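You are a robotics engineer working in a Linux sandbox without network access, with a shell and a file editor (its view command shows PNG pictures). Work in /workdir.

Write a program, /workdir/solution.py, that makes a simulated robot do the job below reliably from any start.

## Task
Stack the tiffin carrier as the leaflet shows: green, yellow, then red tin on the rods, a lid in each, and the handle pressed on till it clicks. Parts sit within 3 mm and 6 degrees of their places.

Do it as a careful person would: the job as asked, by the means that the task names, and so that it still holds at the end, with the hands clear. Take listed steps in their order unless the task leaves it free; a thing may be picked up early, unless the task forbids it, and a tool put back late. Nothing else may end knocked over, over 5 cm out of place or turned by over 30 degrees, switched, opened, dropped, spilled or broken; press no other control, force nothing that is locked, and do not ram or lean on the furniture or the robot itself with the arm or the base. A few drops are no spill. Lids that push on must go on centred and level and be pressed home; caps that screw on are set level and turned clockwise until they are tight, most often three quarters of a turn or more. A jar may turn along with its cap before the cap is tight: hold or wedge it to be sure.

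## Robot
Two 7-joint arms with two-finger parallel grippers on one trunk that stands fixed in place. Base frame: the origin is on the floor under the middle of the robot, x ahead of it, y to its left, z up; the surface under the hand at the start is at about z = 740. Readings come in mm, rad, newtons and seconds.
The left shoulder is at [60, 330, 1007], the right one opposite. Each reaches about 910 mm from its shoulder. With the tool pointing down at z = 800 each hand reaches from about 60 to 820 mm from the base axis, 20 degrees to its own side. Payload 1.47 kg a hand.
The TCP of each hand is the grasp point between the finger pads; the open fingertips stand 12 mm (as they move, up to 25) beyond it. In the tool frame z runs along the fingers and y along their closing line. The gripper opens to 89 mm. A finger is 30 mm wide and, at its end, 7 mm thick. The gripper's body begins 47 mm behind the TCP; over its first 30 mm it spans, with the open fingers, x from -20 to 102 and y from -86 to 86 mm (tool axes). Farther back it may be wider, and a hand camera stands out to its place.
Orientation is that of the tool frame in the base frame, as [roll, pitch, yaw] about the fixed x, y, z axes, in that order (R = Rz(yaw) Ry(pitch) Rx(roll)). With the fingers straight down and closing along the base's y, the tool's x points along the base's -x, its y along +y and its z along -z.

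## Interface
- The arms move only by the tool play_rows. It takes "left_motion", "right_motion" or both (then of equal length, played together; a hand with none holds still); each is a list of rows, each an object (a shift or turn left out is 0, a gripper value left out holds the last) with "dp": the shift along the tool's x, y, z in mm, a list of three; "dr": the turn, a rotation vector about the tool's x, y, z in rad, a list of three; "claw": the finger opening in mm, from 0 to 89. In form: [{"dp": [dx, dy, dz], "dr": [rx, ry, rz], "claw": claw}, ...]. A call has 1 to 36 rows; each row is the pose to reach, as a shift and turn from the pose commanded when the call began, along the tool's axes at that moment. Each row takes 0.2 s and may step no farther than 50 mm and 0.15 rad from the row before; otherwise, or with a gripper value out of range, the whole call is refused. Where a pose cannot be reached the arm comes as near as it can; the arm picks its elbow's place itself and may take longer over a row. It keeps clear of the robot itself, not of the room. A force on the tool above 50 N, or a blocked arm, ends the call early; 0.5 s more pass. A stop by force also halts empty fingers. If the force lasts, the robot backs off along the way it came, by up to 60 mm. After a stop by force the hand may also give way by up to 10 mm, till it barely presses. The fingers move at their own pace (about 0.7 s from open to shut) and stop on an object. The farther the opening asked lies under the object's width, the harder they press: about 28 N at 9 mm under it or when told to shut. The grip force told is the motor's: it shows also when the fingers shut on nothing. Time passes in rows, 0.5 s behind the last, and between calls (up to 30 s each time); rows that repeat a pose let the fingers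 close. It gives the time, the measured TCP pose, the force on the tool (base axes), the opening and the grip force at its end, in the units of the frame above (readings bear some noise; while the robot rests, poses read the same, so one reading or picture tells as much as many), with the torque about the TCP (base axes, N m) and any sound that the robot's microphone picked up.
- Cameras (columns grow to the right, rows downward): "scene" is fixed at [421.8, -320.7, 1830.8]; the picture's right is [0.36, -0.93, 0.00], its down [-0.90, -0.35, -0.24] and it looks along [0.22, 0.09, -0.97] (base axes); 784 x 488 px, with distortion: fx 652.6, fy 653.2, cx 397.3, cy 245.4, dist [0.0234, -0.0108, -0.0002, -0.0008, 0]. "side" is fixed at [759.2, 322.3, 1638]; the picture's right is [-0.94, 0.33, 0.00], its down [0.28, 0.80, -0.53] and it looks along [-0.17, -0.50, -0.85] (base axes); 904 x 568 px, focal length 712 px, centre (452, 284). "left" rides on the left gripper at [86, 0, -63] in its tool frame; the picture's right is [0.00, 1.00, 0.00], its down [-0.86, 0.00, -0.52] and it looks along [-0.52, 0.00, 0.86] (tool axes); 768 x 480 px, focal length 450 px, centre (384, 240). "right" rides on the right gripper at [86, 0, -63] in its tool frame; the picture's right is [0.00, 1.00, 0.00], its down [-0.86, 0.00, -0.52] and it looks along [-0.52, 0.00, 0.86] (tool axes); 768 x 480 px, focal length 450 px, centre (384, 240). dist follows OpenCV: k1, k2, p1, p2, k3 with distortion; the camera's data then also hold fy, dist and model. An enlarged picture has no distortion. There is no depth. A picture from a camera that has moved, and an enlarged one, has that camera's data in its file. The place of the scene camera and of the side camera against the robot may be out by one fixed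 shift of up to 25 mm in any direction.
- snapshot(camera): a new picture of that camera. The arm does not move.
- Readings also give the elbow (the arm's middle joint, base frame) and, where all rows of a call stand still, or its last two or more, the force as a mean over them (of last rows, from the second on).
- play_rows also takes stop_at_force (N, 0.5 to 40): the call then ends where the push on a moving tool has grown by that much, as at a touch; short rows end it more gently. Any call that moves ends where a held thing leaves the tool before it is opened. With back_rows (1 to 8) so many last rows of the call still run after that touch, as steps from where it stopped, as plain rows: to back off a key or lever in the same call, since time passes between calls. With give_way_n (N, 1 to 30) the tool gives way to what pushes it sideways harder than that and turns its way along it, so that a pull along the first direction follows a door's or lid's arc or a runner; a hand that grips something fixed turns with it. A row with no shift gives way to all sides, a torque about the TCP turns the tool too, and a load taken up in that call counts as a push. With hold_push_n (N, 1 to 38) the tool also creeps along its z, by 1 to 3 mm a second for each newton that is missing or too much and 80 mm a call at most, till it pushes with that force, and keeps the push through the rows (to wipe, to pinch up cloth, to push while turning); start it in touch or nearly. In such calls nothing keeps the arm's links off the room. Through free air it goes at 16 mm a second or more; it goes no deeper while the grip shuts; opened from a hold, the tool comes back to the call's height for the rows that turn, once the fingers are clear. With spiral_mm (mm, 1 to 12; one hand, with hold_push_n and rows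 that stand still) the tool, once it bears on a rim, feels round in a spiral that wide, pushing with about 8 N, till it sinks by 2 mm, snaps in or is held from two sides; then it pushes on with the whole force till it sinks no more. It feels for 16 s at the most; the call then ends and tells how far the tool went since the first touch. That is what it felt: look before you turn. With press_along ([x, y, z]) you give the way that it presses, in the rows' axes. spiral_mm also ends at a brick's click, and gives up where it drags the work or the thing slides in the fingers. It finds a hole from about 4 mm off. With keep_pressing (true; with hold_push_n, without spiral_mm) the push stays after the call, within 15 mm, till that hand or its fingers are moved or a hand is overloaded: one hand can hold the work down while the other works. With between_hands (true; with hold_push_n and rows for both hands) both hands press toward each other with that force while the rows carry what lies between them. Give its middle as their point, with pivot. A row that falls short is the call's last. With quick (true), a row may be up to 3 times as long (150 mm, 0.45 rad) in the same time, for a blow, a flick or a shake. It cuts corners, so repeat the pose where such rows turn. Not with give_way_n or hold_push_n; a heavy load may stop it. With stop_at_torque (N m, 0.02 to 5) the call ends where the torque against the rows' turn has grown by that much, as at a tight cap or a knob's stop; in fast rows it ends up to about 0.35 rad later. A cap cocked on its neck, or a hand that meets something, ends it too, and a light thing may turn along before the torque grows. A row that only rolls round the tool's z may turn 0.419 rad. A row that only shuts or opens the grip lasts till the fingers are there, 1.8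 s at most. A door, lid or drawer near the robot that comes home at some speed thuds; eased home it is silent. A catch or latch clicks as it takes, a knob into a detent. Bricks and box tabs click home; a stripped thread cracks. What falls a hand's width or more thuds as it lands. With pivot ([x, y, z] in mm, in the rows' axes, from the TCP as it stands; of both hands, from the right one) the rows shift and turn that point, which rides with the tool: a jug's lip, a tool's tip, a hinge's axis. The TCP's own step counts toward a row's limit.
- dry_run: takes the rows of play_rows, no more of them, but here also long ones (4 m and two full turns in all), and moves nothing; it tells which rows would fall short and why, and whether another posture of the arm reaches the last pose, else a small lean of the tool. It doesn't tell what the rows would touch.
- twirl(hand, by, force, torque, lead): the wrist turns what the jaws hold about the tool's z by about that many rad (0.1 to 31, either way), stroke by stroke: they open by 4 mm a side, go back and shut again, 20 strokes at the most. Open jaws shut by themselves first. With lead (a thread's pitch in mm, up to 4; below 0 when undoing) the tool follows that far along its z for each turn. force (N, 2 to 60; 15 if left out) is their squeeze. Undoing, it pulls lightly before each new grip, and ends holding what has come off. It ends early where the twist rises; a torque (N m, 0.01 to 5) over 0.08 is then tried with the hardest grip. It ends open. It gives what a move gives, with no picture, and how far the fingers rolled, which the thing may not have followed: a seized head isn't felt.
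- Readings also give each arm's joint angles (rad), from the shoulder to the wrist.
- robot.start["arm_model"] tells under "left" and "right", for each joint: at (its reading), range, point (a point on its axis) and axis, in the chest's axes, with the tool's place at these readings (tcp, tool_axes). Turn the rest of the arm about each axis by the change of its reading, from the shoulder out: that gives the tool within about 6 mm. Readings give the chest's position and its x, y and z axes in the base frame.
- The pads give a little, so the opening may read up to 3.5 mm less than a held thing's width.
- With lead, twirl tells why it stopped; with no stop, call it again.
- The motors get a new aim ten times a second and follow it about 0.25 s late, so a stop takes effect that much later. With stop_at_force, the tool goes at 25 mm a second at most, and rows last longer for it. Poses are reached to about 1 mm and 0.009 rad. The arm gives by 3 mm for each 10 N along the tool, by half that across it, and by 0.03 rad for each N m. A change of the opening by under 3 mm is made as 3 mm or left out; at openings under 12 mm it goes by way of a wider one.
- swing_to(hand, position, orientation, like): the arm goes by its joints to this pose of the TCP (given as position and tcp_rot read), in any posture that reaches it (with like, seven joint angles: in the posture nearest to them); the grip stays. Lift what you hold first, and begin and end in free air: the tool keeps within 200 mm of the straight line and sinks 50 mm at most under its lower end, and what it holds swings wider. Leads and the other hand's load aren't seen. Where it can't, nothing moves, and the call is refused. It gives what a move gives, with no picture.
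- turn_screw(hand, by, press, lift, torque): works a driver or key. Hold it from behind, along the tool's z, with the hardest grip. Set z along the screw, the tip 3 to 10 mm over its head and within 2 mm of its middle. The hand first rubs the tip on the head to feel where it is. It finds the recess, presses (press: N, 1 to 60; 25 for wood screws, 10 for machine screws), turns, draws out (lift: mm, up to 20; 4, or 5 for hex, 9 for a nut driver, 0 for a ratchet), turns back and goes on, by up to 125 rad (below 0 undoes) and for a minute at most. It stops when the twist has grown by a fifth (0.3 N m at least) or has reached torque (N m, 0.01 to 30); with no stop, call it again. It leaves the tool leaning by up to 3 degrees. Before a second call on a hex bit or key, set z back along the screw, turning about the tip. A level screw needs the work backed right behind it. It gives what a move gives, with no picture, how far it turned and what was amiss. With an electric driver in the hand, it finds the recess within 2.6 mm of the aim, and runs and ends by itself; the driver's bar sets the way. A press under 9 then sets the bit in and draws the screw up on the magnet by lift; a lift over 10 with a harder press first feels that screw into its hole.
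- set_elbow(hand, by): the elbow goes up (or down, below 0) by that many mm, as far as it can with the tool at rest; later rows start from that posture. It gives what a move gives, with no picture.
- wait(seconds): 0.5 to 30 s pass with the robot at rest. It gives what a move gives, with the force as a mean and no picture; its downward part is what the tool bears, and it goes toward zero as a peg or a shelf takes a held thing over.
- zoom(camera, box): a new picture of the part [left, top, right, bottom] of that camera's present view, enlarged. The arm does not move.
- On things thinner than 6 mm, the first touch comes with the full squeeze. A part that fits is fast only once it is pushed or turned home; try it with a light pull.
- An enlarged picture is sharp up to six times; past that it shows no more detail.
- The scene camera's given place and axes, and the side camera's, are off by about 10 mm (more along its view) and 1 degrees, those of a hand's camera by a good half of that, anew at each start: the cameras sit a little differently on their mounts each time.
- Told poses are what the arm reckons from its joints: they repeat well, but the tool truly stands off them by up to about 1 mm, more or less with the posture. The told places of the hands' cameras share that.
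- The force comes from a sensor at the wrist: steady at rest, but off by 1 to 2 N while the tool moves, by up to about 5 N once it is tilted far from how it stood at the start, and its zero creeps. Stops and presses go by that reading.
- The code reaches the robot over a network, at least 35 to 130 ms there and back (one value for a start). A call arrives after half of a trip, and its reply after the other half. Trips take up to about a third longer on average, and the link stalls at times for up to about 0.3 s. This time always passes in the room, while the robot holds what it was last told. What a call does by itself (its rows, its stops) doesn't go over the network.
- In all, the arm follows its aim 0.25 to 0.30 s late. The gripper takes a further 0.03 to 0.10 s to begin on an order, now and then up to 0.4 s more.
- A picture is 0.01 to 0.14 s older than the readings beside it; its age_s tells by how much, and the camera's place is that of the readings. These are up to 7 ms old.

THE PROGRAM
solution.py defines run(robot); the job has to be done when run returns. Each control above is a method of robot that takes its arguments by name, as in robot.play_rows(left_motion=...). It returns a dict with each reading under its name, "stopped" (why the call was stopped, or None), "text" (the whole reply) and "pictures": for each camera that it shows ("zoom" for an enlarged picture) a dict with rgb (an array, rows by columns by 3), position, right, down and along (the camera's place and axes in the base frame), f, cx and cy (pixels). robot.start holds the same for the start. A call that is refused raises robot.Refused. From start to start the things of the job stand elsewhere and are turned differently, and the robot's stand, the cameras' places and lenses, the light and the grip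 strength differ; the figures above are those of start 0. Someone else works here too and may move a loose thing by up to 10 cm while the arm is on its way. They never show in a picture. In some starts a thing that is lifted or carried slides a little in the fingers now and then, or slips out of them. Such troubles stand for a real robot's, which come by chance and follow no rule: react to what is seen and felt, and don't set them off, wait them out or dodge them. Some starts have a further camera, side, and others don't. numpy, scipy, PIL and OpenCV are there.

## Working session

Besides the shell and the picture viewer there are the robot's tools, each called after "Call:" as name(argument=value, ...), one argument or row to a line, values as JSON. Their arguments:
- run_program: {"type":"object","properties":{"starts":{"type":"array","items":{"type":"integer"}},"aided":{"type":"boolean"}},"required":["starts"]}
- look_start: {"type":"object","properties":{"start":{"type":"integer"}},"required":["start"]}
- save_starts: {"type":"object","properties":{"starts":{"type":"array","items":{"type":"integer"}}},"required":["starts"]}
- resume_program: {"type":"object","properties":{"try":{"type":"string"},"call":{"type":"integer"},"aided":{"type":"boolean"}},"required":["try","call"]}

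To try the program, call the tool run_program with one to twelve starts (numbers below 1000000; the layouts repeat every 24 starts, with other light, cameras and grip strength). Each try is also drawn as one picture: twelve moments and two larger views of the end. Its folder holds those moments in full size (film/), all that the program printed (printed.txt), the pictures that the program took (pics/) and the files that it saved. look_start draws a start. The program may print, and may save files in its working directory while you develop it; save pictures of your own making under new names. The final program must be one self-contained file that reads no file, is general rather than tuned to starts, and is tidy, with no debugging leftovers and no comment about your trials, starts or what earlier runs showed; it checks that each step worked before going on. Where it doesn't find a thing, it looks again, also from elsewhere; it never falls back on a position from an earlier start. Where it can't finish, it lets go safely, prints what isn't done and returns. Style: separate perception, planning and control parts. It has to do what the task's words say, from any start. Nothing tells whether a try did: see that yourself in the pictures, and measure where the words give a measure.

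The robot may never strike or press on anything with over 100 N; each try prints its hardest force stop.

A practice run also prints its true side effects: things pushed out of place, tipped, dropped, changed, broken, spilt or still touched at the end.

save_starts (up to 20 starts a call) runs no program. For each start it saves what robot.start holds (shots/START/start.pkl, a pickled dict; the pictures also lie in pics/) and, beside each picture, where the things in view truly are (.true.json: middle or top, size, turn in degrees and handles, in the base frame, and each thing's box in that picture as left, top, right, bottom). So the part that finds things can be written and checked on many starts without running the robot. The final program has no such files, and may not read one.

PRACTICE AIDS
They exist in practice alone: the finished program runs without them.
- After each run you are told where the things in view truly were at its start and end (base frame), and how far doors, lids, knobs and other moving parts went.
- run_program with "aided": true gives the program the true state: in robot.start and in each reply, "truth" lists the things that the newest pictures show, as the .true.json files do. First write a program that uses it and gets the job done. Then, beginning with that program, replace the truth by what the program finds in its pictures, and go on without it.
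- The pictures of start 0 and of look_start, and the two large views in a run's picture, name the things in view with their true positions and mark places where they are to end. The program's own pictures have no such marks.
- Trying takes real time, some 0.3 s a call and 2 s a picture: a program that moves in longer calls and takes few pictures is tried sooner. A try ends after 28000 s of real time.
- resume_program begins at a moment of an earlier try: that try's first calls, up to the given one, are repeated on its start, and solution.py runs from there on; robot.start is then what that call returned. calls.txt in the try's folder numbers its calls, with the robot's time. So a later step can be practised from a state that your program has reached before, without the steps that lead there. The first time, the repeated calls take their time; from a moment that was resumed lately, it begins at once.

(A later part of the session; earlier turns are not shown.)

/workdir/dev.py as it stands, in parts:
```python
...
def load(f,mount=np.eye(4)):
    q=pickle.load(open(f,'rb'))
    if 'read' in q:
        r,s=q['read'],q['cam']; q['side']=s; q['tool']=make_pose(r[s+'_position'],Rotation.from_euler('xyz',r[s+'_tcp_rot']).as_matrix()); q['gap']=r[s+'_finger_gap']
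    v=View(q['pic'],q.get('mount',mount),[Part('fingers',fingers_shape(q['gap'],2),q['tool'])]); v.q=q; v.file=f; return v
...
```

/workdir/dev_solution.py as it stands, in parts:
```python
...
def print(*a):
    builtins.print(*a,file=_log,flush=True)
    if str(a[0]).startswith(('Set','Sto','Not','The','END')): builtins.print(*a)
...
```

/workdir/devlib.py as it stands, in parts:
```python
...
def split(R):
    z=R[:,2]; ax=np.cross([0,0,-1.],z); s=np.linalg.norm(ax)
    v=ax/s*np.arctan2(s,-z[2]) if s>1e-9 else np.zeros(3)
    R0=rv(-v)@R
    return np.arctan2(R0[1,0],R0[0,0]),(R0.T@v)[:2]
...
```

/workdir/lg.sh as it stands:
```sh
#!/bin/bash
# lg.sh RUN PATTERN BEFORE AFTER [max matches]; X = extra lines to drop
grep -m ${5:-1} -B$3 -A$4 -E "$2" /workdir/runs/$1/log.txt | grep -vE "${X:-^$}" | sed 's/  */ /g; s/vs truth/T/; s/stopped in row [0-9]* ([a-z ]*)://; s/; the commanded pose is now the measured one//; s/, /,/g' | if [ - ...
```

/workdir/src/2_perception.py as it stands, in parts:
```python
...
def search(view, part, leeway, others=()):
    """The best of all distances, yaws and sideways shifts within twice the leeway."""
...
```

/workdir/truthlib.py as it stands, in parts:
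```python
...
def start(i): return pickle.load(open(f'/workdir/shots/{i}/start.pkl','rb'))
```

Call:
run_program(
  starts=[36,37,38,39,40,41,42,43,44,45,46,47],
  aided=true,
)

```text
start 36: the program ran to its end; ended at 521 s after 240 calls; force stops 0; side effects: none; picture: runs/028_start36/film.png
truly, at the start (base frame, mm): tiffin frame middle [581.0, -147.0, 827.0], turned -95.0 degrees; green tin middle [489.0, -322.0, 764.0], turned -10.0 degrees; tin lid middle [638.0, 179.0, 748.0], turned 12.0 degrees; yellow tin middle [473.0, 35.0, 764.0], turned 109.0 degrees; tin lid middle [733.0, -346.0, 748.0], turned -114.0 degrees; red tin middle [550.0, -501.0, 764.0], turned -164.0 degrees; tin lid middle [735.0, 47.0, 748.0], turned -178.0 degrees; tiffin handle middle [726.0, -165.0, 750.0], turned -54.0 degrees
truly, at the end (base frame, mm): tiffin frame middle [579.0, -145.0, 827.0], turned -94.0 degrees; green tin middle [579.0, -144.0, 769.0], turned 86.0 degrees; tin lid middle [579.0, -144.0, 836.0], turned -30.0 degrees; yellow tin middle [579.0, -145.0, 819.0], turned 86.0 degrees; tin lid middle [580.0, -144.0, 786.0], turned -27.0 degrees; red tin middle [579.0, -145.0, 869.0], turned -93.0 degrees; tin lid middle [579.0, -145.0, 886.0], turned 178.0 degrees; tiffin handle middle [579.0, -145.0, 920.0], turned -94.0 degrees
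The carrier is stacked and its handle has clicked.
END clock 520.6 looks 50 cpu 41

start 37: the program ran to its end; ended at 601 s after 283 calls; force stops 0; side effects: none; picture: runs/028_start37/film.png
truly, at the start (base frame, mm): tiffin frame middle [519.0, -101.0, 827.0], turned 169.0 degrees; green tin middle [511.0, -306.0, 764.0], turned -78.0 degrees; tin lid middle [556.0, 260.0, 748.0], turned 167.0 degrees; yellow tin middle [512.0, 81.0, 764.0], turned 17.0 degrees; tin lid middle [690.0, -271.0, 748.0], turned -87.0 degrees; red tin middle [736.0, -433.0, 764.0], turned -1.0 degrees; tin lid middle [703.0, 81.0, 748.0], turned -126.0 degrees; tiffin handle middle [704.0, -98.0, 750.0], turned -156.0 degrees
truly, at the end (base frame, mm): tiffin frame middle [520.0, -101.0, 827.0], turned 168.0 degrees; green tin middle [520.0, -102.0, 769.0], turned -12.0 degrees; tin lid middle [520.0, -101.0, 836.0], turned 83.0 degrees; yellow tin middle [520.0, -102.0, 819.0], turned -13.0 degrees; tin lid middle [521.0, -101.0, 786.0], turned -66.0 degrees; red tin middle [520.0, -101.0, 869.0], turned -13.0 degrees; tin lid middle [520.0, -101.0, 886.0], turned 161.0 degrees; tiffin handle middle [520.0, -101.0, 920.0], turned 168.0 degrees
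Setback: the lid has moved.
Setback: the part left the fingers.
The carrier is stacked and its handle has clicked.
END clock 600.6 looks 62 cpu 53

start 38: the program ran to its end; ended at 612 s after 292 calls; force stops 0; side effects: none; picture: runs/028_start38/film.png
truly, at the start (base frame, mm): tiffin frame middle [577.0, -74.0, 827.0], turned -169.0 degrees; green tin middle [559.0, -266.0, 764.0], turned 161.0 degrees; tin lid middle [631.0, 312.0, 748.0], turned 160.0 degrees; yellow tin middle [627.0, 101.0, 764.0], turned -111.0 degrees; tin lid middle [745.0, -296.0, 748.0], turned -172.0 degrees; red tin middle [663.0, -463.0, 764.0], turned -123.0 degrees; tin lid middle [795.0, 79.0, 748.0], turned 48.0 degrees; tiffin handle middle [745.0, -91.0, 750.0], turned 91.0 degrees
truly, at the end (base frame, mm): tiffin frame middle [578.0, -73.0, 827.0], turned -169.0 degrees; green tin middle [578.0, -74.0, 769.0], turned -170.0 degrees; tin lid middle [578.0, -72.0, 886.0], turned 85.0 degrees; yellow tin middle [578.0, -73.0, 819.0], turned -169.0 degrees; tin lid middle [579.0, -74.0, 786.0], turned -161.0 degrees; red tin middle [578.0, -73.0, 869.0], turned -169.0 degrees; tin lid middle [578.0, -72.0, 836.0], turned 32.0 degrees; tiffin handle middle [578.0, -73.0, 920.0], turned 11.0 degrees
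Setback: the green tin has moved.
The carrier is stacked and its handle has clicked.
END clock 611.5 looks 60 cpu 53

start 39: the program ran to its end; ended at 607 s after 278 calls; force stops 0; side effects: none; picture: runs/028_start39/film.png
truly, at the start (base frame, mm): tiffin frame middle [525.0, -87.0, 827.0], turned 35.0 degrees; green tin middle [502.0, -301.0, 764.0], turned 131.0 degrees; tin lid middle [738.0, 333.0, 748.0], turned -103.0 degrees; yellow tin middle [568.0, 140.0, 764.0], turned 100.0 degrees; tin lid middle [687.0, -267.0, 748.0], turned -178.0 degrees; red tin middle [595.0, -489.0, 764.0], turned 16.0 degrees; tin lid middle [729.0, 127.0, 748.0], turned -70.0 degrees; tiffin handle middle [680.0, -54.0, 750.0], turned -111.0 degrees
truly, at the end (base frame, mm): tiffin frame middle [525.0, -87.0, 827.0], turned 35.0 degrees; green tin middle [526.0, -88.0, 769.0], turned -145.0 degrees; tin lid middle [526.0, -86.0, 886.0], turned 149.0 degrees; yellow tin middle [525.0, -87.0, 819.0], turned 35.0 degrees; tin lid middle [527.0, -87.0, 786.0], turned -174.0 degrees; red tin middle [526.0, -87.0, 869.0], turned 35.0 degrees; tin lid middle [525.0, -86.0, 836.0], turned -165.0 degrees; tiffin handle middle [381.0, 85.0, 764.0], turned 53.0 degrees
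Setback: the part left the fingers.
Setback: the part left the fingers.
Setback: the part left the fingers.
Setback: the right hand didn't arrive: out of reach.
Setback: the right hand didn't arrive: out of reach.
Setback: the right hand didn't arrive: out of reach.
Setback: the right hand didn't arrive: out of reach.
Setback: the right hand didn't arrive: out of reach.
Setback: the right hand didn't arrive: out of reach.
Setback: the right hand didn't arrive: out of reach.
Not done: put on the handle, press the handle till it clicks.
END clock 607.1 looks 54 cpu 68

start 40: the program ran to its end; ended at 488 s after 234 calls; force stops 0; side effects: none; picture: runs/028_start40/film.png
truly, at the start (base frame, mm): tiffin frame middle [524.0, -114.0, 827.0], turned -164.0 degrees; green tin middle [467.0, -310.0, 764.0], turned 11.0 degrees; tin lid middle [486.0, 246.0, 748.0], turned 13.0 degrees; yellow tin middle [603.0, 57.0, 764.0], turned -27.0 degrees; tin lid middle [695.0, -301.0, 748.0], turned -179.0 degrees; red tin middle [566.0, -531.0, 764.0], turned -135.0 degrees; tin lid middle [784.0, 196.0, 748.0], turned 128.0 degrees; tiffin handle middle [714.0, -116.0, 764.0], turned -122.0 degrees
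truly, at the end (base frame, mm): tiffin frame middle [525.0, -114.0, 827.0], turned -163.0 degrees; green tin middle [525.0, -113.0, 769.0], turned 17.0 degrees; tin lid middle [525.0, -113.0, 836.0], turned -41.0 degrees; yellow tin middle [525.0, -114.0, 819.0], turned 17.0 degrees; tin lid middle [526.0, -113.0, 786.0], turned -132.0 degrees; red tin middle [525.0, -113.0, 869.0], turned -163.0 degrees; tin lid middle [525.0, -113.0, 886.0], turned 58.0 degrees; tiffin handle middle [525.0, -114.0, 920.0], turned -163.0 degrees
The carrier is stacked and its handle has clicked.
END clock 488.4 looks 50 cpu 36

start 41: the program ran to its end; ended at 630 s after 293 calls; force stops 0; side effects: none; picture: runs/028_start41/film.png
truly, at the start (base frame, mm): tiffin frame middle [602.0, -48.0, 827.0], turned 78.0 degrees; green tin middle [406.0, -148.0, 764.0], turned -147.0 degrees; tin lid middle [709.0, 335.0, 748.0], turned 162.0 degrees; yellow tin middle [454.0, 175.0, 764.0], turned 0.0 degrees; tin lid middle [730.0, -253.0, 748.0], turned -127.0 degrees; red tin middle [559.0, -441.0, 764.0], turned -80.0 degrees; tin lid middle [663.0, 174.0, 748.0], turned 139.0 degrees; tiffin handle middle [746.0, -21.0, 750.0], turned 68.0 degrees
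truly, at the end (base frame, mm): tiffin frame middle [602.0, -48.0, 827.0], turned 78.0 degrees; green tin middle [602.0, -47.0, 769.0], turned -102.0 degrees; tin lid middle [603.0, -48.0, 886.0], turned 95.0 degrees; yellow tin middle [603.0, -48.0, 819.0], turned 78.0 degrees; tin lid middle [603.0, -48.0, 786.0], turned -79.0 degrees; red tin middle [602.0, -48.0, 869.0], turned 78.0 degrees; tin lid middle [603.0, -48.0, 836.0], turned 70.0 degrees; tiffin handle middle [602.0, -48.0, 920.0], turned 78.0 degrees
Setback: the part left the fingers.
Setback: the part left the fingers.
The carrier is stacked and its handle has clicked.
END clock 629.9 looks 60 cpu 55

start 42: the program ran to its end; ended at 583 s after 277 calls; force stops 0; side effects: none; picture: runs/028_start42/film.png
truly, at the start (base frame, mm): tiffin frame middle [534.0, -33.0, 827.0], turned -169.0 degrees; green tin middle [535.0, -234.0, 764.0], turned -42.0 degrees; tin lid middle [706.0, 38.0, 748.0], turned -39.0 degrees; yellow tin middle [422.0, 155.0, 764.0], turned -15.0 degrees; tin lid middle [760.0, -310.0, 748.0], turned 159.0 degrees; red tin middle [677.0, -502.0, 764.0], turned 39.0 degrees; tin lid middle [870.0, 130.0, 748.0], turned 18.0 degrees; tiffin handle middle [725.0, -155.0, 750.0], turned -3.0 degrees
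truly, at the end (base frame, mm): tiffin frame middle [534.0, -33.0, 827.0], turned -169.0 degrees; green tin middle [535.0, -33.0, 769.0], turned 11.0 degrees; tin lid middle [535.0, -32.0, 836.0], turned -43.0 degrees; yellow tin middle [534.0, -33.0, 819.0], turned 11.0 degrees; tin lid middle [536.0, -32.0, 786.0], turned 170.0 degrees; red tin middle [534.0, -32.0, 869.0], turned 12.0 degrees; tin lid middle [535.0, -31.0, 886.0], turned -58.0 degrees; tiffin handle middle [534.0, -33.0, 920.0], turned 11.0 degrees
Setback: the part left the fingers.
Setback: the part left the fingers.
Setback: the part left the fingers.
The carrier is stacked and its handle has clicked.
END clock 582.7 looks 60 cpu 46

start 43: the program ran to its end; ended at 488 s after 218 calls; force stops 0; side effects: none; picture: runs/028_start43/film.png
truly, at the start (base frame, mm): tiffin frame middle [640.0, -103.0, 827.0], turned 148.0 degrees; green tin middle [564.0, -297.0, 764.0], turned -45.0 degrees; tin lid middle [779.0, 262.0, 748.0], turned 128.0 degrees; yellow tin middle [380.0, 70.0, 764.0], turned 128.0 degrees; tin lid middle [757.0, -322.0, 748.0], turned 152.0 degrees; red tin middle [688.0, -530.0, 764.0], turned -76.0 degrees; tin lid middle [712.0, 71.0, 748.0], turned 57.0 degrees; tiffin handle middle [800.0, -110.0, 764.0], turned -92.0 degrees
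truly, at the end (base frame, mm): tiffin frame middle [640.0, -104.0, 827.0], turned 148.0 degrees; green tin middle [641.0, -105.0, 769.0], turned -32.0 degrees; tin lid middle [640.0, -104.0, 886.0], turned 68.0 degrees; yellow tin middle [640.0, -104.0, 819.0], turned -32.0 degrees; tin lid middle [641.0, -106.0, 786.0], turned 130.0 degrees; red tin middle [640.0, -104.0, 869.0], turned -33.0 degrees; tin lid middle [641.0, -103.0, 836.0], turned 10.0 degrees; tiffin handle middle [640.0, -104.0, 920.0], turned 147.0 degrees
The carrier is stacked and its handle has clicked.
END clock 488.1 looks 46 cpu 34

start 44: the program ran to its end; ended at 649 s after 302 calls; force stops 0; side effects: none; picture: runs/028_start44/film.png
truly, at the start (base frame, mm): tiffin frame middle [529.0, -12.0, 827.0], turned -171.0 degrees; green tin middle [566.0, -222.0, 764.0], turned 150.0 degrees; tin lid middle [614.0, 313.0, 748.0], turned -87.0 degrees; yellow tin middle [560.0, 157.0, 764.0], turned -9.0 degrees; tin lid middle [737.0, -225.0, 748.0], turned -70.0 degrees; red tin middle [616.0, -393.0, 764.0], turned 163.0 degrees; tin lid middle [749.0, 188.0, 748.0], turned -85.0 degrees; tiffin handle middle [740.0, 27.0, 750.0], turned -103.0 degrees
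truly, at the end (base frame, mm): tiffin frame middle [530.0, -12.0, 827.0], turned -172.0 degrees; green tin middle [531.0, -12.0, 769.0], turned -172.0 degrees; tin lid middle [531.0, -12.0, 836.0], turned -143.0 degrees; yellow tin middle [531.0, -12.0, 819.0], turned 8.0 degrees; tin lid middle [532.0, -11.0, 786.0], turned -62.0 degrees; red tin middle [530.0, -11.0, 869.0], turned -172.0 degrees; tin lid middle [530.0, -11.0, 886.0], turned -100.0 degrees; tiffin handle middle [530.0, -12.0, 920.0], turned -172.0 degrees
Setback: the part left the fingers.
Setback: the part left the fingers.
Setback: the part left the fingers.
The carrier is stacked and its handle has clicked.
END clock 649.2 looks 63 cpu 56

start 45: the program ran to its end; ended at 563 s after 254 calls; force stops 0; side effects: none; picture: runs/028_start45/film.png
truly, at the start (base frame, mm): tiffin frame middle [574.0, -1.0, 827.0], turned 79.0 degrees; green tin middle [488.0, -229.0, 764.0], turned -6.0 degrees; tin lid middle [694.0, 331.0, 748.0], turned 5.0 degrees; yellow tin middle [525.0, 202.0, 764.0], turned 144.0 degrees; tin lid middle [783.0, -269.0, 748.0], turned 84.0 degrees; red tin middle [616.0, -410.0, 764.0], turned -175.0 degrees; tin lid middle [730.0, 86.0, 748.0], turned 83.0 degrees; tiffin handle middle [742.0, -97.0, 750.0], turned -89.0 degrees
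truly, at the end (base frame, mm): tiffin frame middle [574.0, 0.0, 827.0], turned 80.0 degrees; green tin middle [574.0, 0.0, 769.0], turned 80.0 degrees; tin lid middle [574.0, 0.0, 886.0], turned -44.0 degrees; yellow tin middle [574.0, 1.0, 819.0], turned 80.0 degrees; tin lid middle [575.0, 1.0, 786.0], turned 133.0 degrees; red tin middle [574.0, 0.0, 869.0], turned -99.0 degrees; tin lid middle [575.0, 0.0, 836.0], turned 118.0 degrees; tiffin handle middle [574.0, 0.0, 920.0], turned -100.0 degrees
The carrier is stacked and its handle has clicked.
END clock 562.8 looks 52 cpu 43

start 46: the program ran to its end; ended at 652 s after 303 calls; force stops 0; side effects: none; picture: runs/028_start46/film.png
truly, at the start (base frame, mm): tiffin frame middle [516.0, -110.0, 827.0], turned -82.0 degrees; green tin middle [424.0, -304.0, 764.0], turned -161.0 degrees; tin lid middle [722.0, 268.0, 748.0], turned -166.0 degrees; yellow tin middle [529.0, 74.0, 764.0], turned -126.0 degrees; tin lid middle [618.0, -320.0, 748.0], turned -78.0 degrees; red tin middle [672.0, -557.0, 764.0], turned -172.0 degrees; tin lid middle [755.0, 106.0, 748.0], turned -81.0 degrees; tiffin handle middle [716.0, -78.0, 750.0], turned -121.0 degrees
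truly, at the end (base frame, mm): tiffin frame middle [516.0, -109.0, 827.0], turned -81.0 degrees; green tin middle [516.0, -109.0, 769.0], turned -81.0 degrees; tin lid middle [517.0, -110.0, 886.0], turned 99.0 degrees; yellow tin middle [516.0, -109.0, 819.0], turned -81.0 degrees; tin lid middle [517.0, -108.0, 786.0], turned -10.0 degrees; red tin middle [516.0, -109.0, 869.0], turned -81.0 degrees; tin lid middle [517.0, -109.0, 836.0], turned -128.0 degrees; tiffin handle middle [516.0, -109.0, 920.0], turned -81.0 degrees
Setback: the part left the fingers.
Setback: the part left the fingers.
Setback: the part left the fingers.
The carrier is stacked and its handle has clicked.
END clock 652.1 looks 63 cpu 55

start 47: the program ran to its end; ended at 572 s after 262 calls; force stops 1, the hardest at 50 N; side effects: none; picture: runs/028_start47/film.png
truly, at the start (base frame, mm): tiffin frame middle [644.0, -124.0, 827.0], turned -87.0 degrees; green tin middle [434.0, -291.0, 764.0], turned -59.0 degrees; tin lid middle [781.0, 286.0, 748.0], turned -62.0 degrees; yellow tin middle [521.0, 60.0, 764.0], turned -102.0 degrees; tin lid middle [694.0, -347.0, 748.0], turned -87.0 degrees; red tin middle [623.0, -484.0, 764.0], turned -1.0 degrees; tin lid middle [666.0, 62.0, 748.0], turned -76.0 degrees; tiffin handle middle [817.0, -170.0, 750.0], turned 25.0 degrees
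truly, at the end (base frame, mm): tiffin frame middle [645.0, -123.0, 827.0], turned -88.0 degrees; green tin middle [646.0, -123.0, 769.0], turned 93.0 degrees; tin lid middle [645.0, -122.0, 886.0], turned -123.0 degrees; yellow tin middle [646.0, -122.0, 819.0], turned -88.0 degrees; tin lid middle [647.0, -123.0, 786.0], turned -39.0 degrees; red tin middle [645.0, -123.0, 869.0], turned 93.0 degrees; tin lid middle [646.0, -122.0, 836.0], turned -22.0 degrees; tiffin handle middle [645.0, -123.0, 920.0], turned 92.0 degrees
Setback: the lid has moved.
Setback: the right hand didn't arrive: stopped in row 1 (right hand): the force on the tool passed its limit at 50 N (the readings are from after the stop); the commanded pose is now the measured one.
Setback: the part left the fingers.
The carrier is stacked and its handle has clicked.
END clock 572.0 looks 58 cpu 48
```

```bash
cd /workdir && Q=1 W=330 X="FIT|SEEN" ./lg.sh 028_start39 "out of reach" 26 8 1; echo; W=200 ./lg.sh 028_start47 "passed its limit" 22 2 1
```

```text
 4.2 r park.travel.move [361.1,-279.2,1013.8] F [0.1,0.0,0.1] gap 88.7 q [0.8,-0.7,-0.5,2.4,-0.3,1.4,-1.1] 
 8.4 r park.travel.move [300.4,-370.0,1019.9] F [0.3,0.0,0.0] gap 88.7 q [0.3,-0.9,-0.3,2.6,-0.2,1.5,0.1] 
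 9.4 r use.park.travel [300.4,-369.8,1019.8] F [-0.1,-0.2,0.3] gap 88.7 q [0.2,-0.9,-0.2,2.6,-0.2,1.4,0.0] ['right hand out of reach,approached as far as the arm can: row 1']
 14.0 l look_at.travel.move [444.9,169.0,1041.4] F [0.1,-0.1,0.3] gap 59.8 q [0.5,-0.4,-0.0,2.3,-0.0,0.9,-1.3] 
 18.6 l look_at.travel.move [454.8,182.0,1070.2] F [0.8,-0.4,-0.1] gap 59.8 q [0.2,-0.6,0.2,2.6,0.2,0.6,-0.1] 
LOOK 001_survey 
 23.1 l look_at.travel.move [682.0,172.6,1070.7] F [0.7,-0.3,0.1] gap 59.8 q [0.1,0.1,0.2,1.8,-0.1,0.6,0.0] 

LOOK 028_pick 
 FIT measure_part lid 0.86 moved [ 0.3 -0.5 0.4 0.2 0. -0. ] T [ 0.6 -0.9 0.4] yaw 0.0 tilt 0.3/0
 238.6 r pick.move [736.8,58.5,799.5] F [-0.1,0.0,-0.7] gap 32.0 
 243.2 r pick.feel [737.8,59.4,770.8] F [-0.2,-0.1,0.3] gap 32.0  TOUCH 
 244.4 r pick.move [737.6,59.2,772.9] F [-0.1,-0.2,-0.6] gap 32.0 
 245.4 r pick.grip [737.6,59.2,772.9] F [-0.1,-0.3,-0.6] gap 17.7 
 247.3 r lift_over_rods.carry.move [737.2,59.3,835.0] F [0.2,0.0,-1.2] gap 17.7 
 249.7 r lift_over_rods.carry.move [605.9,42.1,835.9] F [-0.1,-0.1,-1.1] gap 17.7 
 251.8 r lift_over_rods.carry.move [515.4,-2.2,835.3] F [0.1,0.0,-1.2] gap 17.7 
 253.6 r lift_over_rods.carry.move [487.1,-72.4,834.0] F [-0.1,-0.2,-1.1] gap 17.7 
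 255.6 r put_on.lift_over_rods.move [487.1,-72.3,965.1] F [0.0,-0.2,-1.3] gap 17.7 
 257.9 r put_on.lift_over_rods.move [643.8,-120.8,964.4] F [0.0,0.0,-1.2] gap 17.7 
LOOK 029_line_up 
 FIT line_up lid 0.88 moved [ 0.4 -0. -0.7 0.9 -0.3 -0. ] T [-0.2 -0.9 -0.5] yaw 0.0 tilt 1.3/1
 FIT line_up frame 0.76 moved [ 0.1 -0.9 -0.1 -0. 0.1 0.1] T [ 0.4 -0.6 -0. ] yaw 0.6 tilt 0.2/0
 259.5 r put_on.line_up.move [643.9,-122.2,964.5] F [-0.3,-0.1,-1.1] gap 17.7 
 267.3 r put_on.feel [643.8,-122.4,883.2] F [-0.3,-0.2,-0.9] gap 17.7 
LOOK 030_line_up 
 FIT line_up lid 0.89 moved [ 0.1 0.4 -0.6 0.9 -0.3 -0. ] T [ 0.3 -1.4 -0.6] yaw 0.0 tilt 0.2/0
 FIT line_up frame 0.83 moved [-0.1 -1.2 0.6 -0.1 0.2 0.1] T [ 0.4 -0.7 0.6] yaw 0.6 tilt 0.1/0
 268.9 r put_on.line_up.move [643.9,-122.3,883.3] F [-0.2,-0.1,-1.0] gap 17.7 
 272.8 r put_on.seat.feel [644.5,-121.9,861.0] F [-1.0,-0.4,3.0] gap 17.7 
 273.8 r let_go.release.grip [644.5,-122.1,858.9] F [-0.2,0.2,0.3] gap 31.7  the force on the tool passed its limit at 50 N (the readings are from after the stop); the commanded pose is now the me ['s
Setback: the right hand didn't arrive:  the force on the tool passed its limit at 50 N (the readings are from after the stop).
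 275.6 r travel.rise.move [644.2,-121.6,964.2] F [-0.2,-0.1,-0.9] gap 31.7 ['stops so far: 1,the hardest at 50 N']
```

```bash
cd /workdir && Q=1 W=300 X="FIT|SEEN" ./lg.sh 028_start39 "Setback.*out of reach" 22 8 1; grep -h -B1 "let_go.release.grip" runs/028*/log.txt | cut -c1-100 | grep -A1 "seat.feel.*gap 1[78]" | grep -v "^--" | awk '{printf "%s %s | ", $6,$10; if (NR%12==0) print ""}'
```

```text
 559.7 r look_at.travel.move [352.5,57.7,963.7] F [0.3,0.2,-0.4] gap 59.8 q [0.5,0.1,0.4,2.0,-0.0,1.1,0.0] 
LOOK 053_locate 
PICK step 6 right handle [370. 83. 751.] cost 0.0
 572.4 r pick.travel.move [347.1,44.2,964.0] F [-0.1,0.4,-0.6] gap 24.1 q [0.5,-0.1,0.4,2.1,0.0,1.0,1.4] 
 574.6 r pick.move [346.5,44.0,799.4] F [0.2,0.1,-0.7] gap 24.1 q [0.5,0.2,0.4,2.3,-0.2,0.5,1.6] 
LOOK 054_pick 
 576.0 r pick.move [346.8,44.8,794.0] F [-0.5,0.3,-0.4] gap 24.1 q [0.5,0.3,0.4,2.3,-0.2,0.5,1.6] 
 580.0 r pick.feel [348.7,47.6,767.1] F [0.2,0.2,0.3] gap 24.1 q [0.6,0.3,0.3,2.3,-0.2,0.4,1.6]  TOUCH 
 581.2 r pick.move [348.7,47.4,768.1] F [0.1,0.4,-0.3] gap 24.1 q [0.6,0.3,0.3,2.3,-0.2,0.4,1.6] 
 582.2 r pick.grip [348.7,47.4,768.0] F [0.1,0.4,-0.1] gap 16.0 q [0.6,0.3,0.3,2.3,-0.2,0.4,1.6] 
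 583.9 r set_down.carry.move [348.2,47.1,828.4] F [0.3,0.2,-1.4] gap 16.0 q [0.5,0.2,0.4,2.3,-0.1,0.6,1.5] 
 588.5 r set_down.carry.move [411.1,60.8,832.8] F [0.1,0.3,-1.2] gap 16.0 q [0.3,0.4,0.5,2.0,-0.3,0.8,0.1] 
 592.3 r set_down.move [378.0,87.0,823.2] F [-0.5,0.4,-1.0] gap 16.0 q [1.2,0.8,0.2,1.7,-1.1,1.6,1.0] 
 597.4 r set_down.feel [378.1,87.0,789.1] F [-0.3,0.3,0.0] gap 16.0 q [1.2,0.9,0.2,1.6,-1.1,1.6,1.0]  TOUCH 
 598.4 r let_go.release.grip [378.1,87.0,789.1] F [-0.4,0.4,0.0] gap 29.6 q [1.2,0.9,0.2,1.6,-1.1,1.6,1.0] 
 600.4 r let_go.release.move [333.4,120.8,788.8] F [-0.4,0.0,-0.5] gap 29.6 q [1.2,0.9,0.2,1.5,-1.1,1.7,1.0] 
 601.5 r release.rise.move [333.8,120.9,837.2] F [-0.1,0.3,0.0] gap 29.6 q [1.2,0.8,0.2,1.5,-1.1,1.7,1.0] ['right hand out of reach,approached as far as the arm can: row 3 (row 3: the arm would meet the other arm; short by 7.0 mm and 0.0 rad)']
Setback: the right hand didn't arrive: out of reach.
 602.3 r travel.rise.move [333.8,121.1,837.2] F [-0.5,0.4,-0.3] gap 29.6 q [1.2,0.8,0.2,1.5,-1.1,1.7,1.0] ['right hand out of reach,approached as far as the arm can: row 1 (row 1: the arm would meet the other arm; short by 7.0 mm and 0.0 rad)']
Setback: the right hand didn't arrive: out of reach.
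 603.1 r travel.rise.move [333.8,121.1,837.1] F [-0.3,0.5,-0.2] gap 29.6 q [1.2,0.8,0.2,1.5,-1.1,1.7,1.0] ['right hand out of reach,approached as far as the arm can: row 1 (row 1: the arm would meet the other arm; short by 7.0 mm and 0.0 rad)']
Setback: the right hand didn't arrive: out of reach.
 603.9 r travel.rise.move [333.8,121.1,837.2] F [-0.3,0.5,-0.1] gap 29.6 q [1.2,0.8,0.2,1.5,-1.1,1.7,1.0] ['right hand out of reach,approached as far as the arm can: row 1 (row 1: the arm would meet the other arm; short by 7.0 mm and 0.0 rad)']
Setback: the right hand didn't arrive: out of reach.
 604.7 r travel.rise.move [333.8,121.1,837.1] F [-0.6,0.4,0.0] gap 29.6 q [1.2,0.8,0.2,1.5,-1.1,1.7,1.0] ['right hand out of reach,approached as far as the arm can: row 1 (row 1: the arm would meet the other arm; short by 7.0 mm and 0.0 rad)']
Setback: the right hand didn't arrive: out of reach.
807.2] 5.6] | 807.2] 0.1] | 856.9] 4.9] | 856.9] 0.1] | 910.5] 4.6] | 910.5] 0.2] | 807.9] 5.1] | 808.0] -0.1] | 858.2] 3.8] | 858.1] -0.2] | 908.0] 5.3] | 908.1] 0.4] | 
807.6] 4.2] | 807.7] 0.2] | 857.7] 3.8] | 857.7] 0.6] | 907.9] 5.5] | 907.9] 0.8] | 807.9] 6.5] | 807.9] 0.2] | 908.4] 5.0] | 908.5] 0.1] | 807.5] 5.4] | 807.5] -0.2] | 
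857.7] 3.0] | 857.6] -0.8] | 907.8] 2.6] | 907.8] -0.9] | 807.9] 5.2] | 807.9] 0.7] | 858.4] 4.1] | 858.4] 0.3] | 908.0] 3.4] | 905.7] 2.5] | 808.0] 4.7] | 808.0] 0.1] | 
861.2] 2.4] | 858.7] -0.3] | 908.0] 4.5] | 908.1] -0.1] | 807.1] 2.6] | 806.4] 2.4] | 862.2] 3.1] | 860.1] 0.4] | 908.6] 3.4] | 906.4] 2.5] | 808.4] 7.3] | 808.4] 0.6] | 
858.3] 5.7] | 858.3] 0.9] | 908.4] 5.9] | 908.4] 0.9] | 809.0] 4.2] | 809.0] -0.2] | 861.3] 3.0] | 859.5] 0.7] | 908.0] 4.4] | 908.0] 0.1] | 807.3] 5.0] | 807.2] 0.1] | 
857.2] 4.4] | 857.3] -0.3] | 907.6] 3.1] | 905.4] -0.4] | 807.7] 4.3] | 807.6] -0.2] | 861.0] 3.0] | 858.9] 0.3] | 907.6] 2.4] | 905.1] 1.9] | 
```

```bash
cd /workdir && python - <<'E'
import pickle,glob,re,numpy as np
p=pickle.load(open('shots/0/start.pkl','rb')); m=p['arm_model']['right']
print(m if len(str(m))<2000 else m.keys())
Q=[]
for f in glob.glob('runs/02[08]*/log.txt')+glob.glob('runs/018*/log.txt'):
    for l in open(f):
        g=re.search(r' q \[([^]]*)\]',l)
        if g: Q.append([float(x) for x in g.group(1).split(',')])
Q=np.array(Q); print(Q.min(0),Q.max(0))
E
grep -h -o "\['[^]]*\]" runs/028*/log.txt runs/018*/log.txt runs/020*/log.txt | sed 's/[0-9.]\+/N/g' | sort | uniq -c | sort -rn | cut -c1-220
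```

```text
{'at': [1.22924, -0.49218, -0.98419, 2.14815, -0.42185, 1.3076, -2.718], 'range': [[-3.05433, 3.05433], [-2.02458, 2.05949], [-3.05433, 3.05433], [-0.05236, 3.15905], [-3.05433, 3.05433], [-1.65806, 3.10669], [-3.05433, 3.05433]], 'point': [[60.0, -330.0, 0.0], [60.0, -330.0, 0.0], [13.6, -460.5, 258.2], [63.4, -451.0, 271.9], [394.9, -337.1, 250.6], [394.9, -337.1, 250.6], [464.2, -306.2, 153.4]], 'axis': [[0.0, 0.0, 1.0], [-0.9423, 0.3349, 0.0], [-0.1583, -0.4453, 0.8813], [-0.2758, 0.8769, 0.3936], [0.8808, 0.3945, -0.2618], [-0.4092, 0.9124, -0.0017], [-0.0009, -0.0022, -1.0]], 'slides': [False, False, False, False, False, False, False], 'tcp': [464.0, -306.6, 3.6], 'tool_axes': [[-1.0, 0.002, 0.0009], [0.002, 1.0, -0.0022], [-0.0009, -0.0022, -1.0]]}
[-3.1 -1.3 -1.5  0.6 -1.8 -0.7 -2. ] [1.8 1.6 3.1 3.  2.1 2.3 1.8]
    139 ['stops so far: N, the hardest at N N']
     72 ['right hand out of reach, approached as far as the arm can: row N']
     26 ['heard: snap']
     25 ['left hand out of reach, approached as far as the arm can: row N']
     17 ['heard: thud']
      8 ['right hand out of reach, approached as far as the arm can: row N (row N: the arm would meet the other arm; short by N mm and N rad)']
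      1 ['heard: snap', 'stops so far: N, the hardest at N N']
```

```bash
cd /workdir && python - <<'E'
import glob,re,numpy as np,collections
C=collections.Counter(); ex={}
for f in glob.glob('runs/02[08]*/log.txt')+glob.glob('runs/018*/log.txt'):
    for l in open(f):
        g=re.search(r' q \[([^]]*)\]',l)
        if g:
            q=[float(x) for x in g.group(1).split(',')]; w=l.split()[2]
            if q[3]>2.75: C['q4',w]+=1; ex['q4',w]=f[5:17]+l[:130]
            if 'out of reach' in l: C['oor',w]+=1
for k,v in C.items(): print(k,v,ex.get(k,'').strip())
E
```

```text
('oor', 'use.park.travel') 53 
('oor', 'survey.look_at.travel') 21 
('q4', 'look_at.travel.move') 26 018_start15/   471.6 r look_at.travel.move          [349.0, -478.3, 1070.5] F [-0.1, -0.6, 0.1] gap 60.2 q [-0.6,-1.1,0.1,2.8,0.1,0.8,-0.1]
('q4', 'survey.look_at.travel') 2 020_start20/   599.5 r survey.look_at.travel        [348.6, -478.8, 1070.0] F [-0.3, -0.8, -0.5] gap 60.1 q [-0.4,-1.1,-0.1,2.8,-0.1,0.8,0.1]
('oor', 'finish.park.travel') 8 
('q4', 'set_down.carry.move') 5 018_start15/   539.9 r set_down.carry.move          [441.6, -333.6, 832.2] F [-0.5, 0.1, -0.6] gap 16.0 q [-0.1,-0.2,0.2,2.8,0.5,0.2,-0.3]
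('q4', 'set_down.move') 2 018_start18/   300.8 l set_down.move                [376.0, 88.2, 793.2] F [0.7, -0.3, 0.0] gap 18.1 q [0.4,0.2,0.3,2.9,0.1,-0.6,-0.1]
('q4', 'set_down.feel') 2 018_start18/   303.3 l set_down.feel                [376.1, 87.4, 772.8] F [0.6, -0.3, 0.1] gap 18.1 q [0.4,0.3,0.3,2.9,0.1,-0.7,-0.1] stopped
('q4', 'let_go.release.grip') 1 028_start42/   419.1 l let_go.release.grip          [376.6, 88.1, 774.3] F [-0.4, 0.9, -0.3] gap 31.5 q [0.2,0.3,0.5,2.9,0.2,-0.7,-0.2]
('q4', 'let_go.release.move') 1 028_start42/   420.7 l let_go.release.move          [376.5, 88.9, 809.2] F [-0.5, 1.0, -0.5] gap 31.5 q [0.1,0.1,0.6,2.9,0.1,-0.5,-0.1]
('q4', 'release.rise.move') 2 018_start18/   308.1 l release.rise.move            [376.6, 87.8, 964.7] F [0.6, -0.3, 0.4] gap 31.5 q [0.8,-0.6,-0.2,2.9,-0.3,0.3,0.2]
('oor', 'check_stack.look_at.travel') 3 
('q4', 'locate.look_at.travel') 1 020_start20/   235.5 l locate.look_at.travel        [240.7, 228.5, 963.1] F [0.2, -0.4, -0.1] gap 60.1 q [-2.5,1.0,3.1,2.8,-0.1,1.4,0.1]  ['le
('oor', 'locate.look_at.travel') 2 
('oor', 'pick.travel') 10 
('q4', 'pick.move') 4 018_start15/   532.9 r pick.move                    [442.5, -336.9, 798.2] F [-0.5, 0.1, 0.4] gap 24.0 q [-0.1,-0.0,0.2,2.8,0.9,0.0,-0.6]
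('q4', 'pick.feel') 1 020_start20/   257.3 l pick.feel                    [241.8, 172.8, 791.3] F [-0.2, 0.1, 0.4] gap 22.1 q [-2.0,0.5,2.5,3.0,-0.5,0.6,0.5]
('q4', 'pick.grip') 1 020_start20/   258.6 l pick.grip                    [241.7, 172.8, 791.4] F [-0.7, 0.0, 0.8] gap 5.2 q [-2.0,0.5,2.5,3.0,-0.5,0.6,0.5]
('q4', 'lift_over_rods.carry.move') 3 028_start46/   349.7 r lift_over_rods.carry.move    [324.2, -195.8, 851.6] F [-0.3, -0.3, -1.4] gap 5.2 q [0.3,-0.4,0.2,2.8,0.1,0.7,-1.4]
('oor', 'release.rise.move') 1 
('oor', 'travel.rise.move') 7 
('q4', 'put_on.carry.move') 2 020_start22/   341.0 r put_on.carry.move            [323.3, -192.6, 851.8] F [-0.1, -0.2, -1.4] gap 5.1 q [0.3,-0.4,0.2,2.8,0.1,0.7,-1.3]
('q4', 'set_down.release.grip') 1 018_start18/   304.3 l set_down.release.grip        [376.2, 87.4, 772.8] F [0.8, -0.3, 0.6] gap 31.5 q [0.4,0.3,0.3,2.9,0.1,-0.7,-0.1]
('q4', 'set_down.release.move') 1 018_start18/   305.9 l set_down.release.move        [375.9, 87.5, 808.5] F [0.8, -0.2, 0.4] gap 31.5 q [0.4,0.1,0.3,2.9,0.1,-0.5,-0.1]
```

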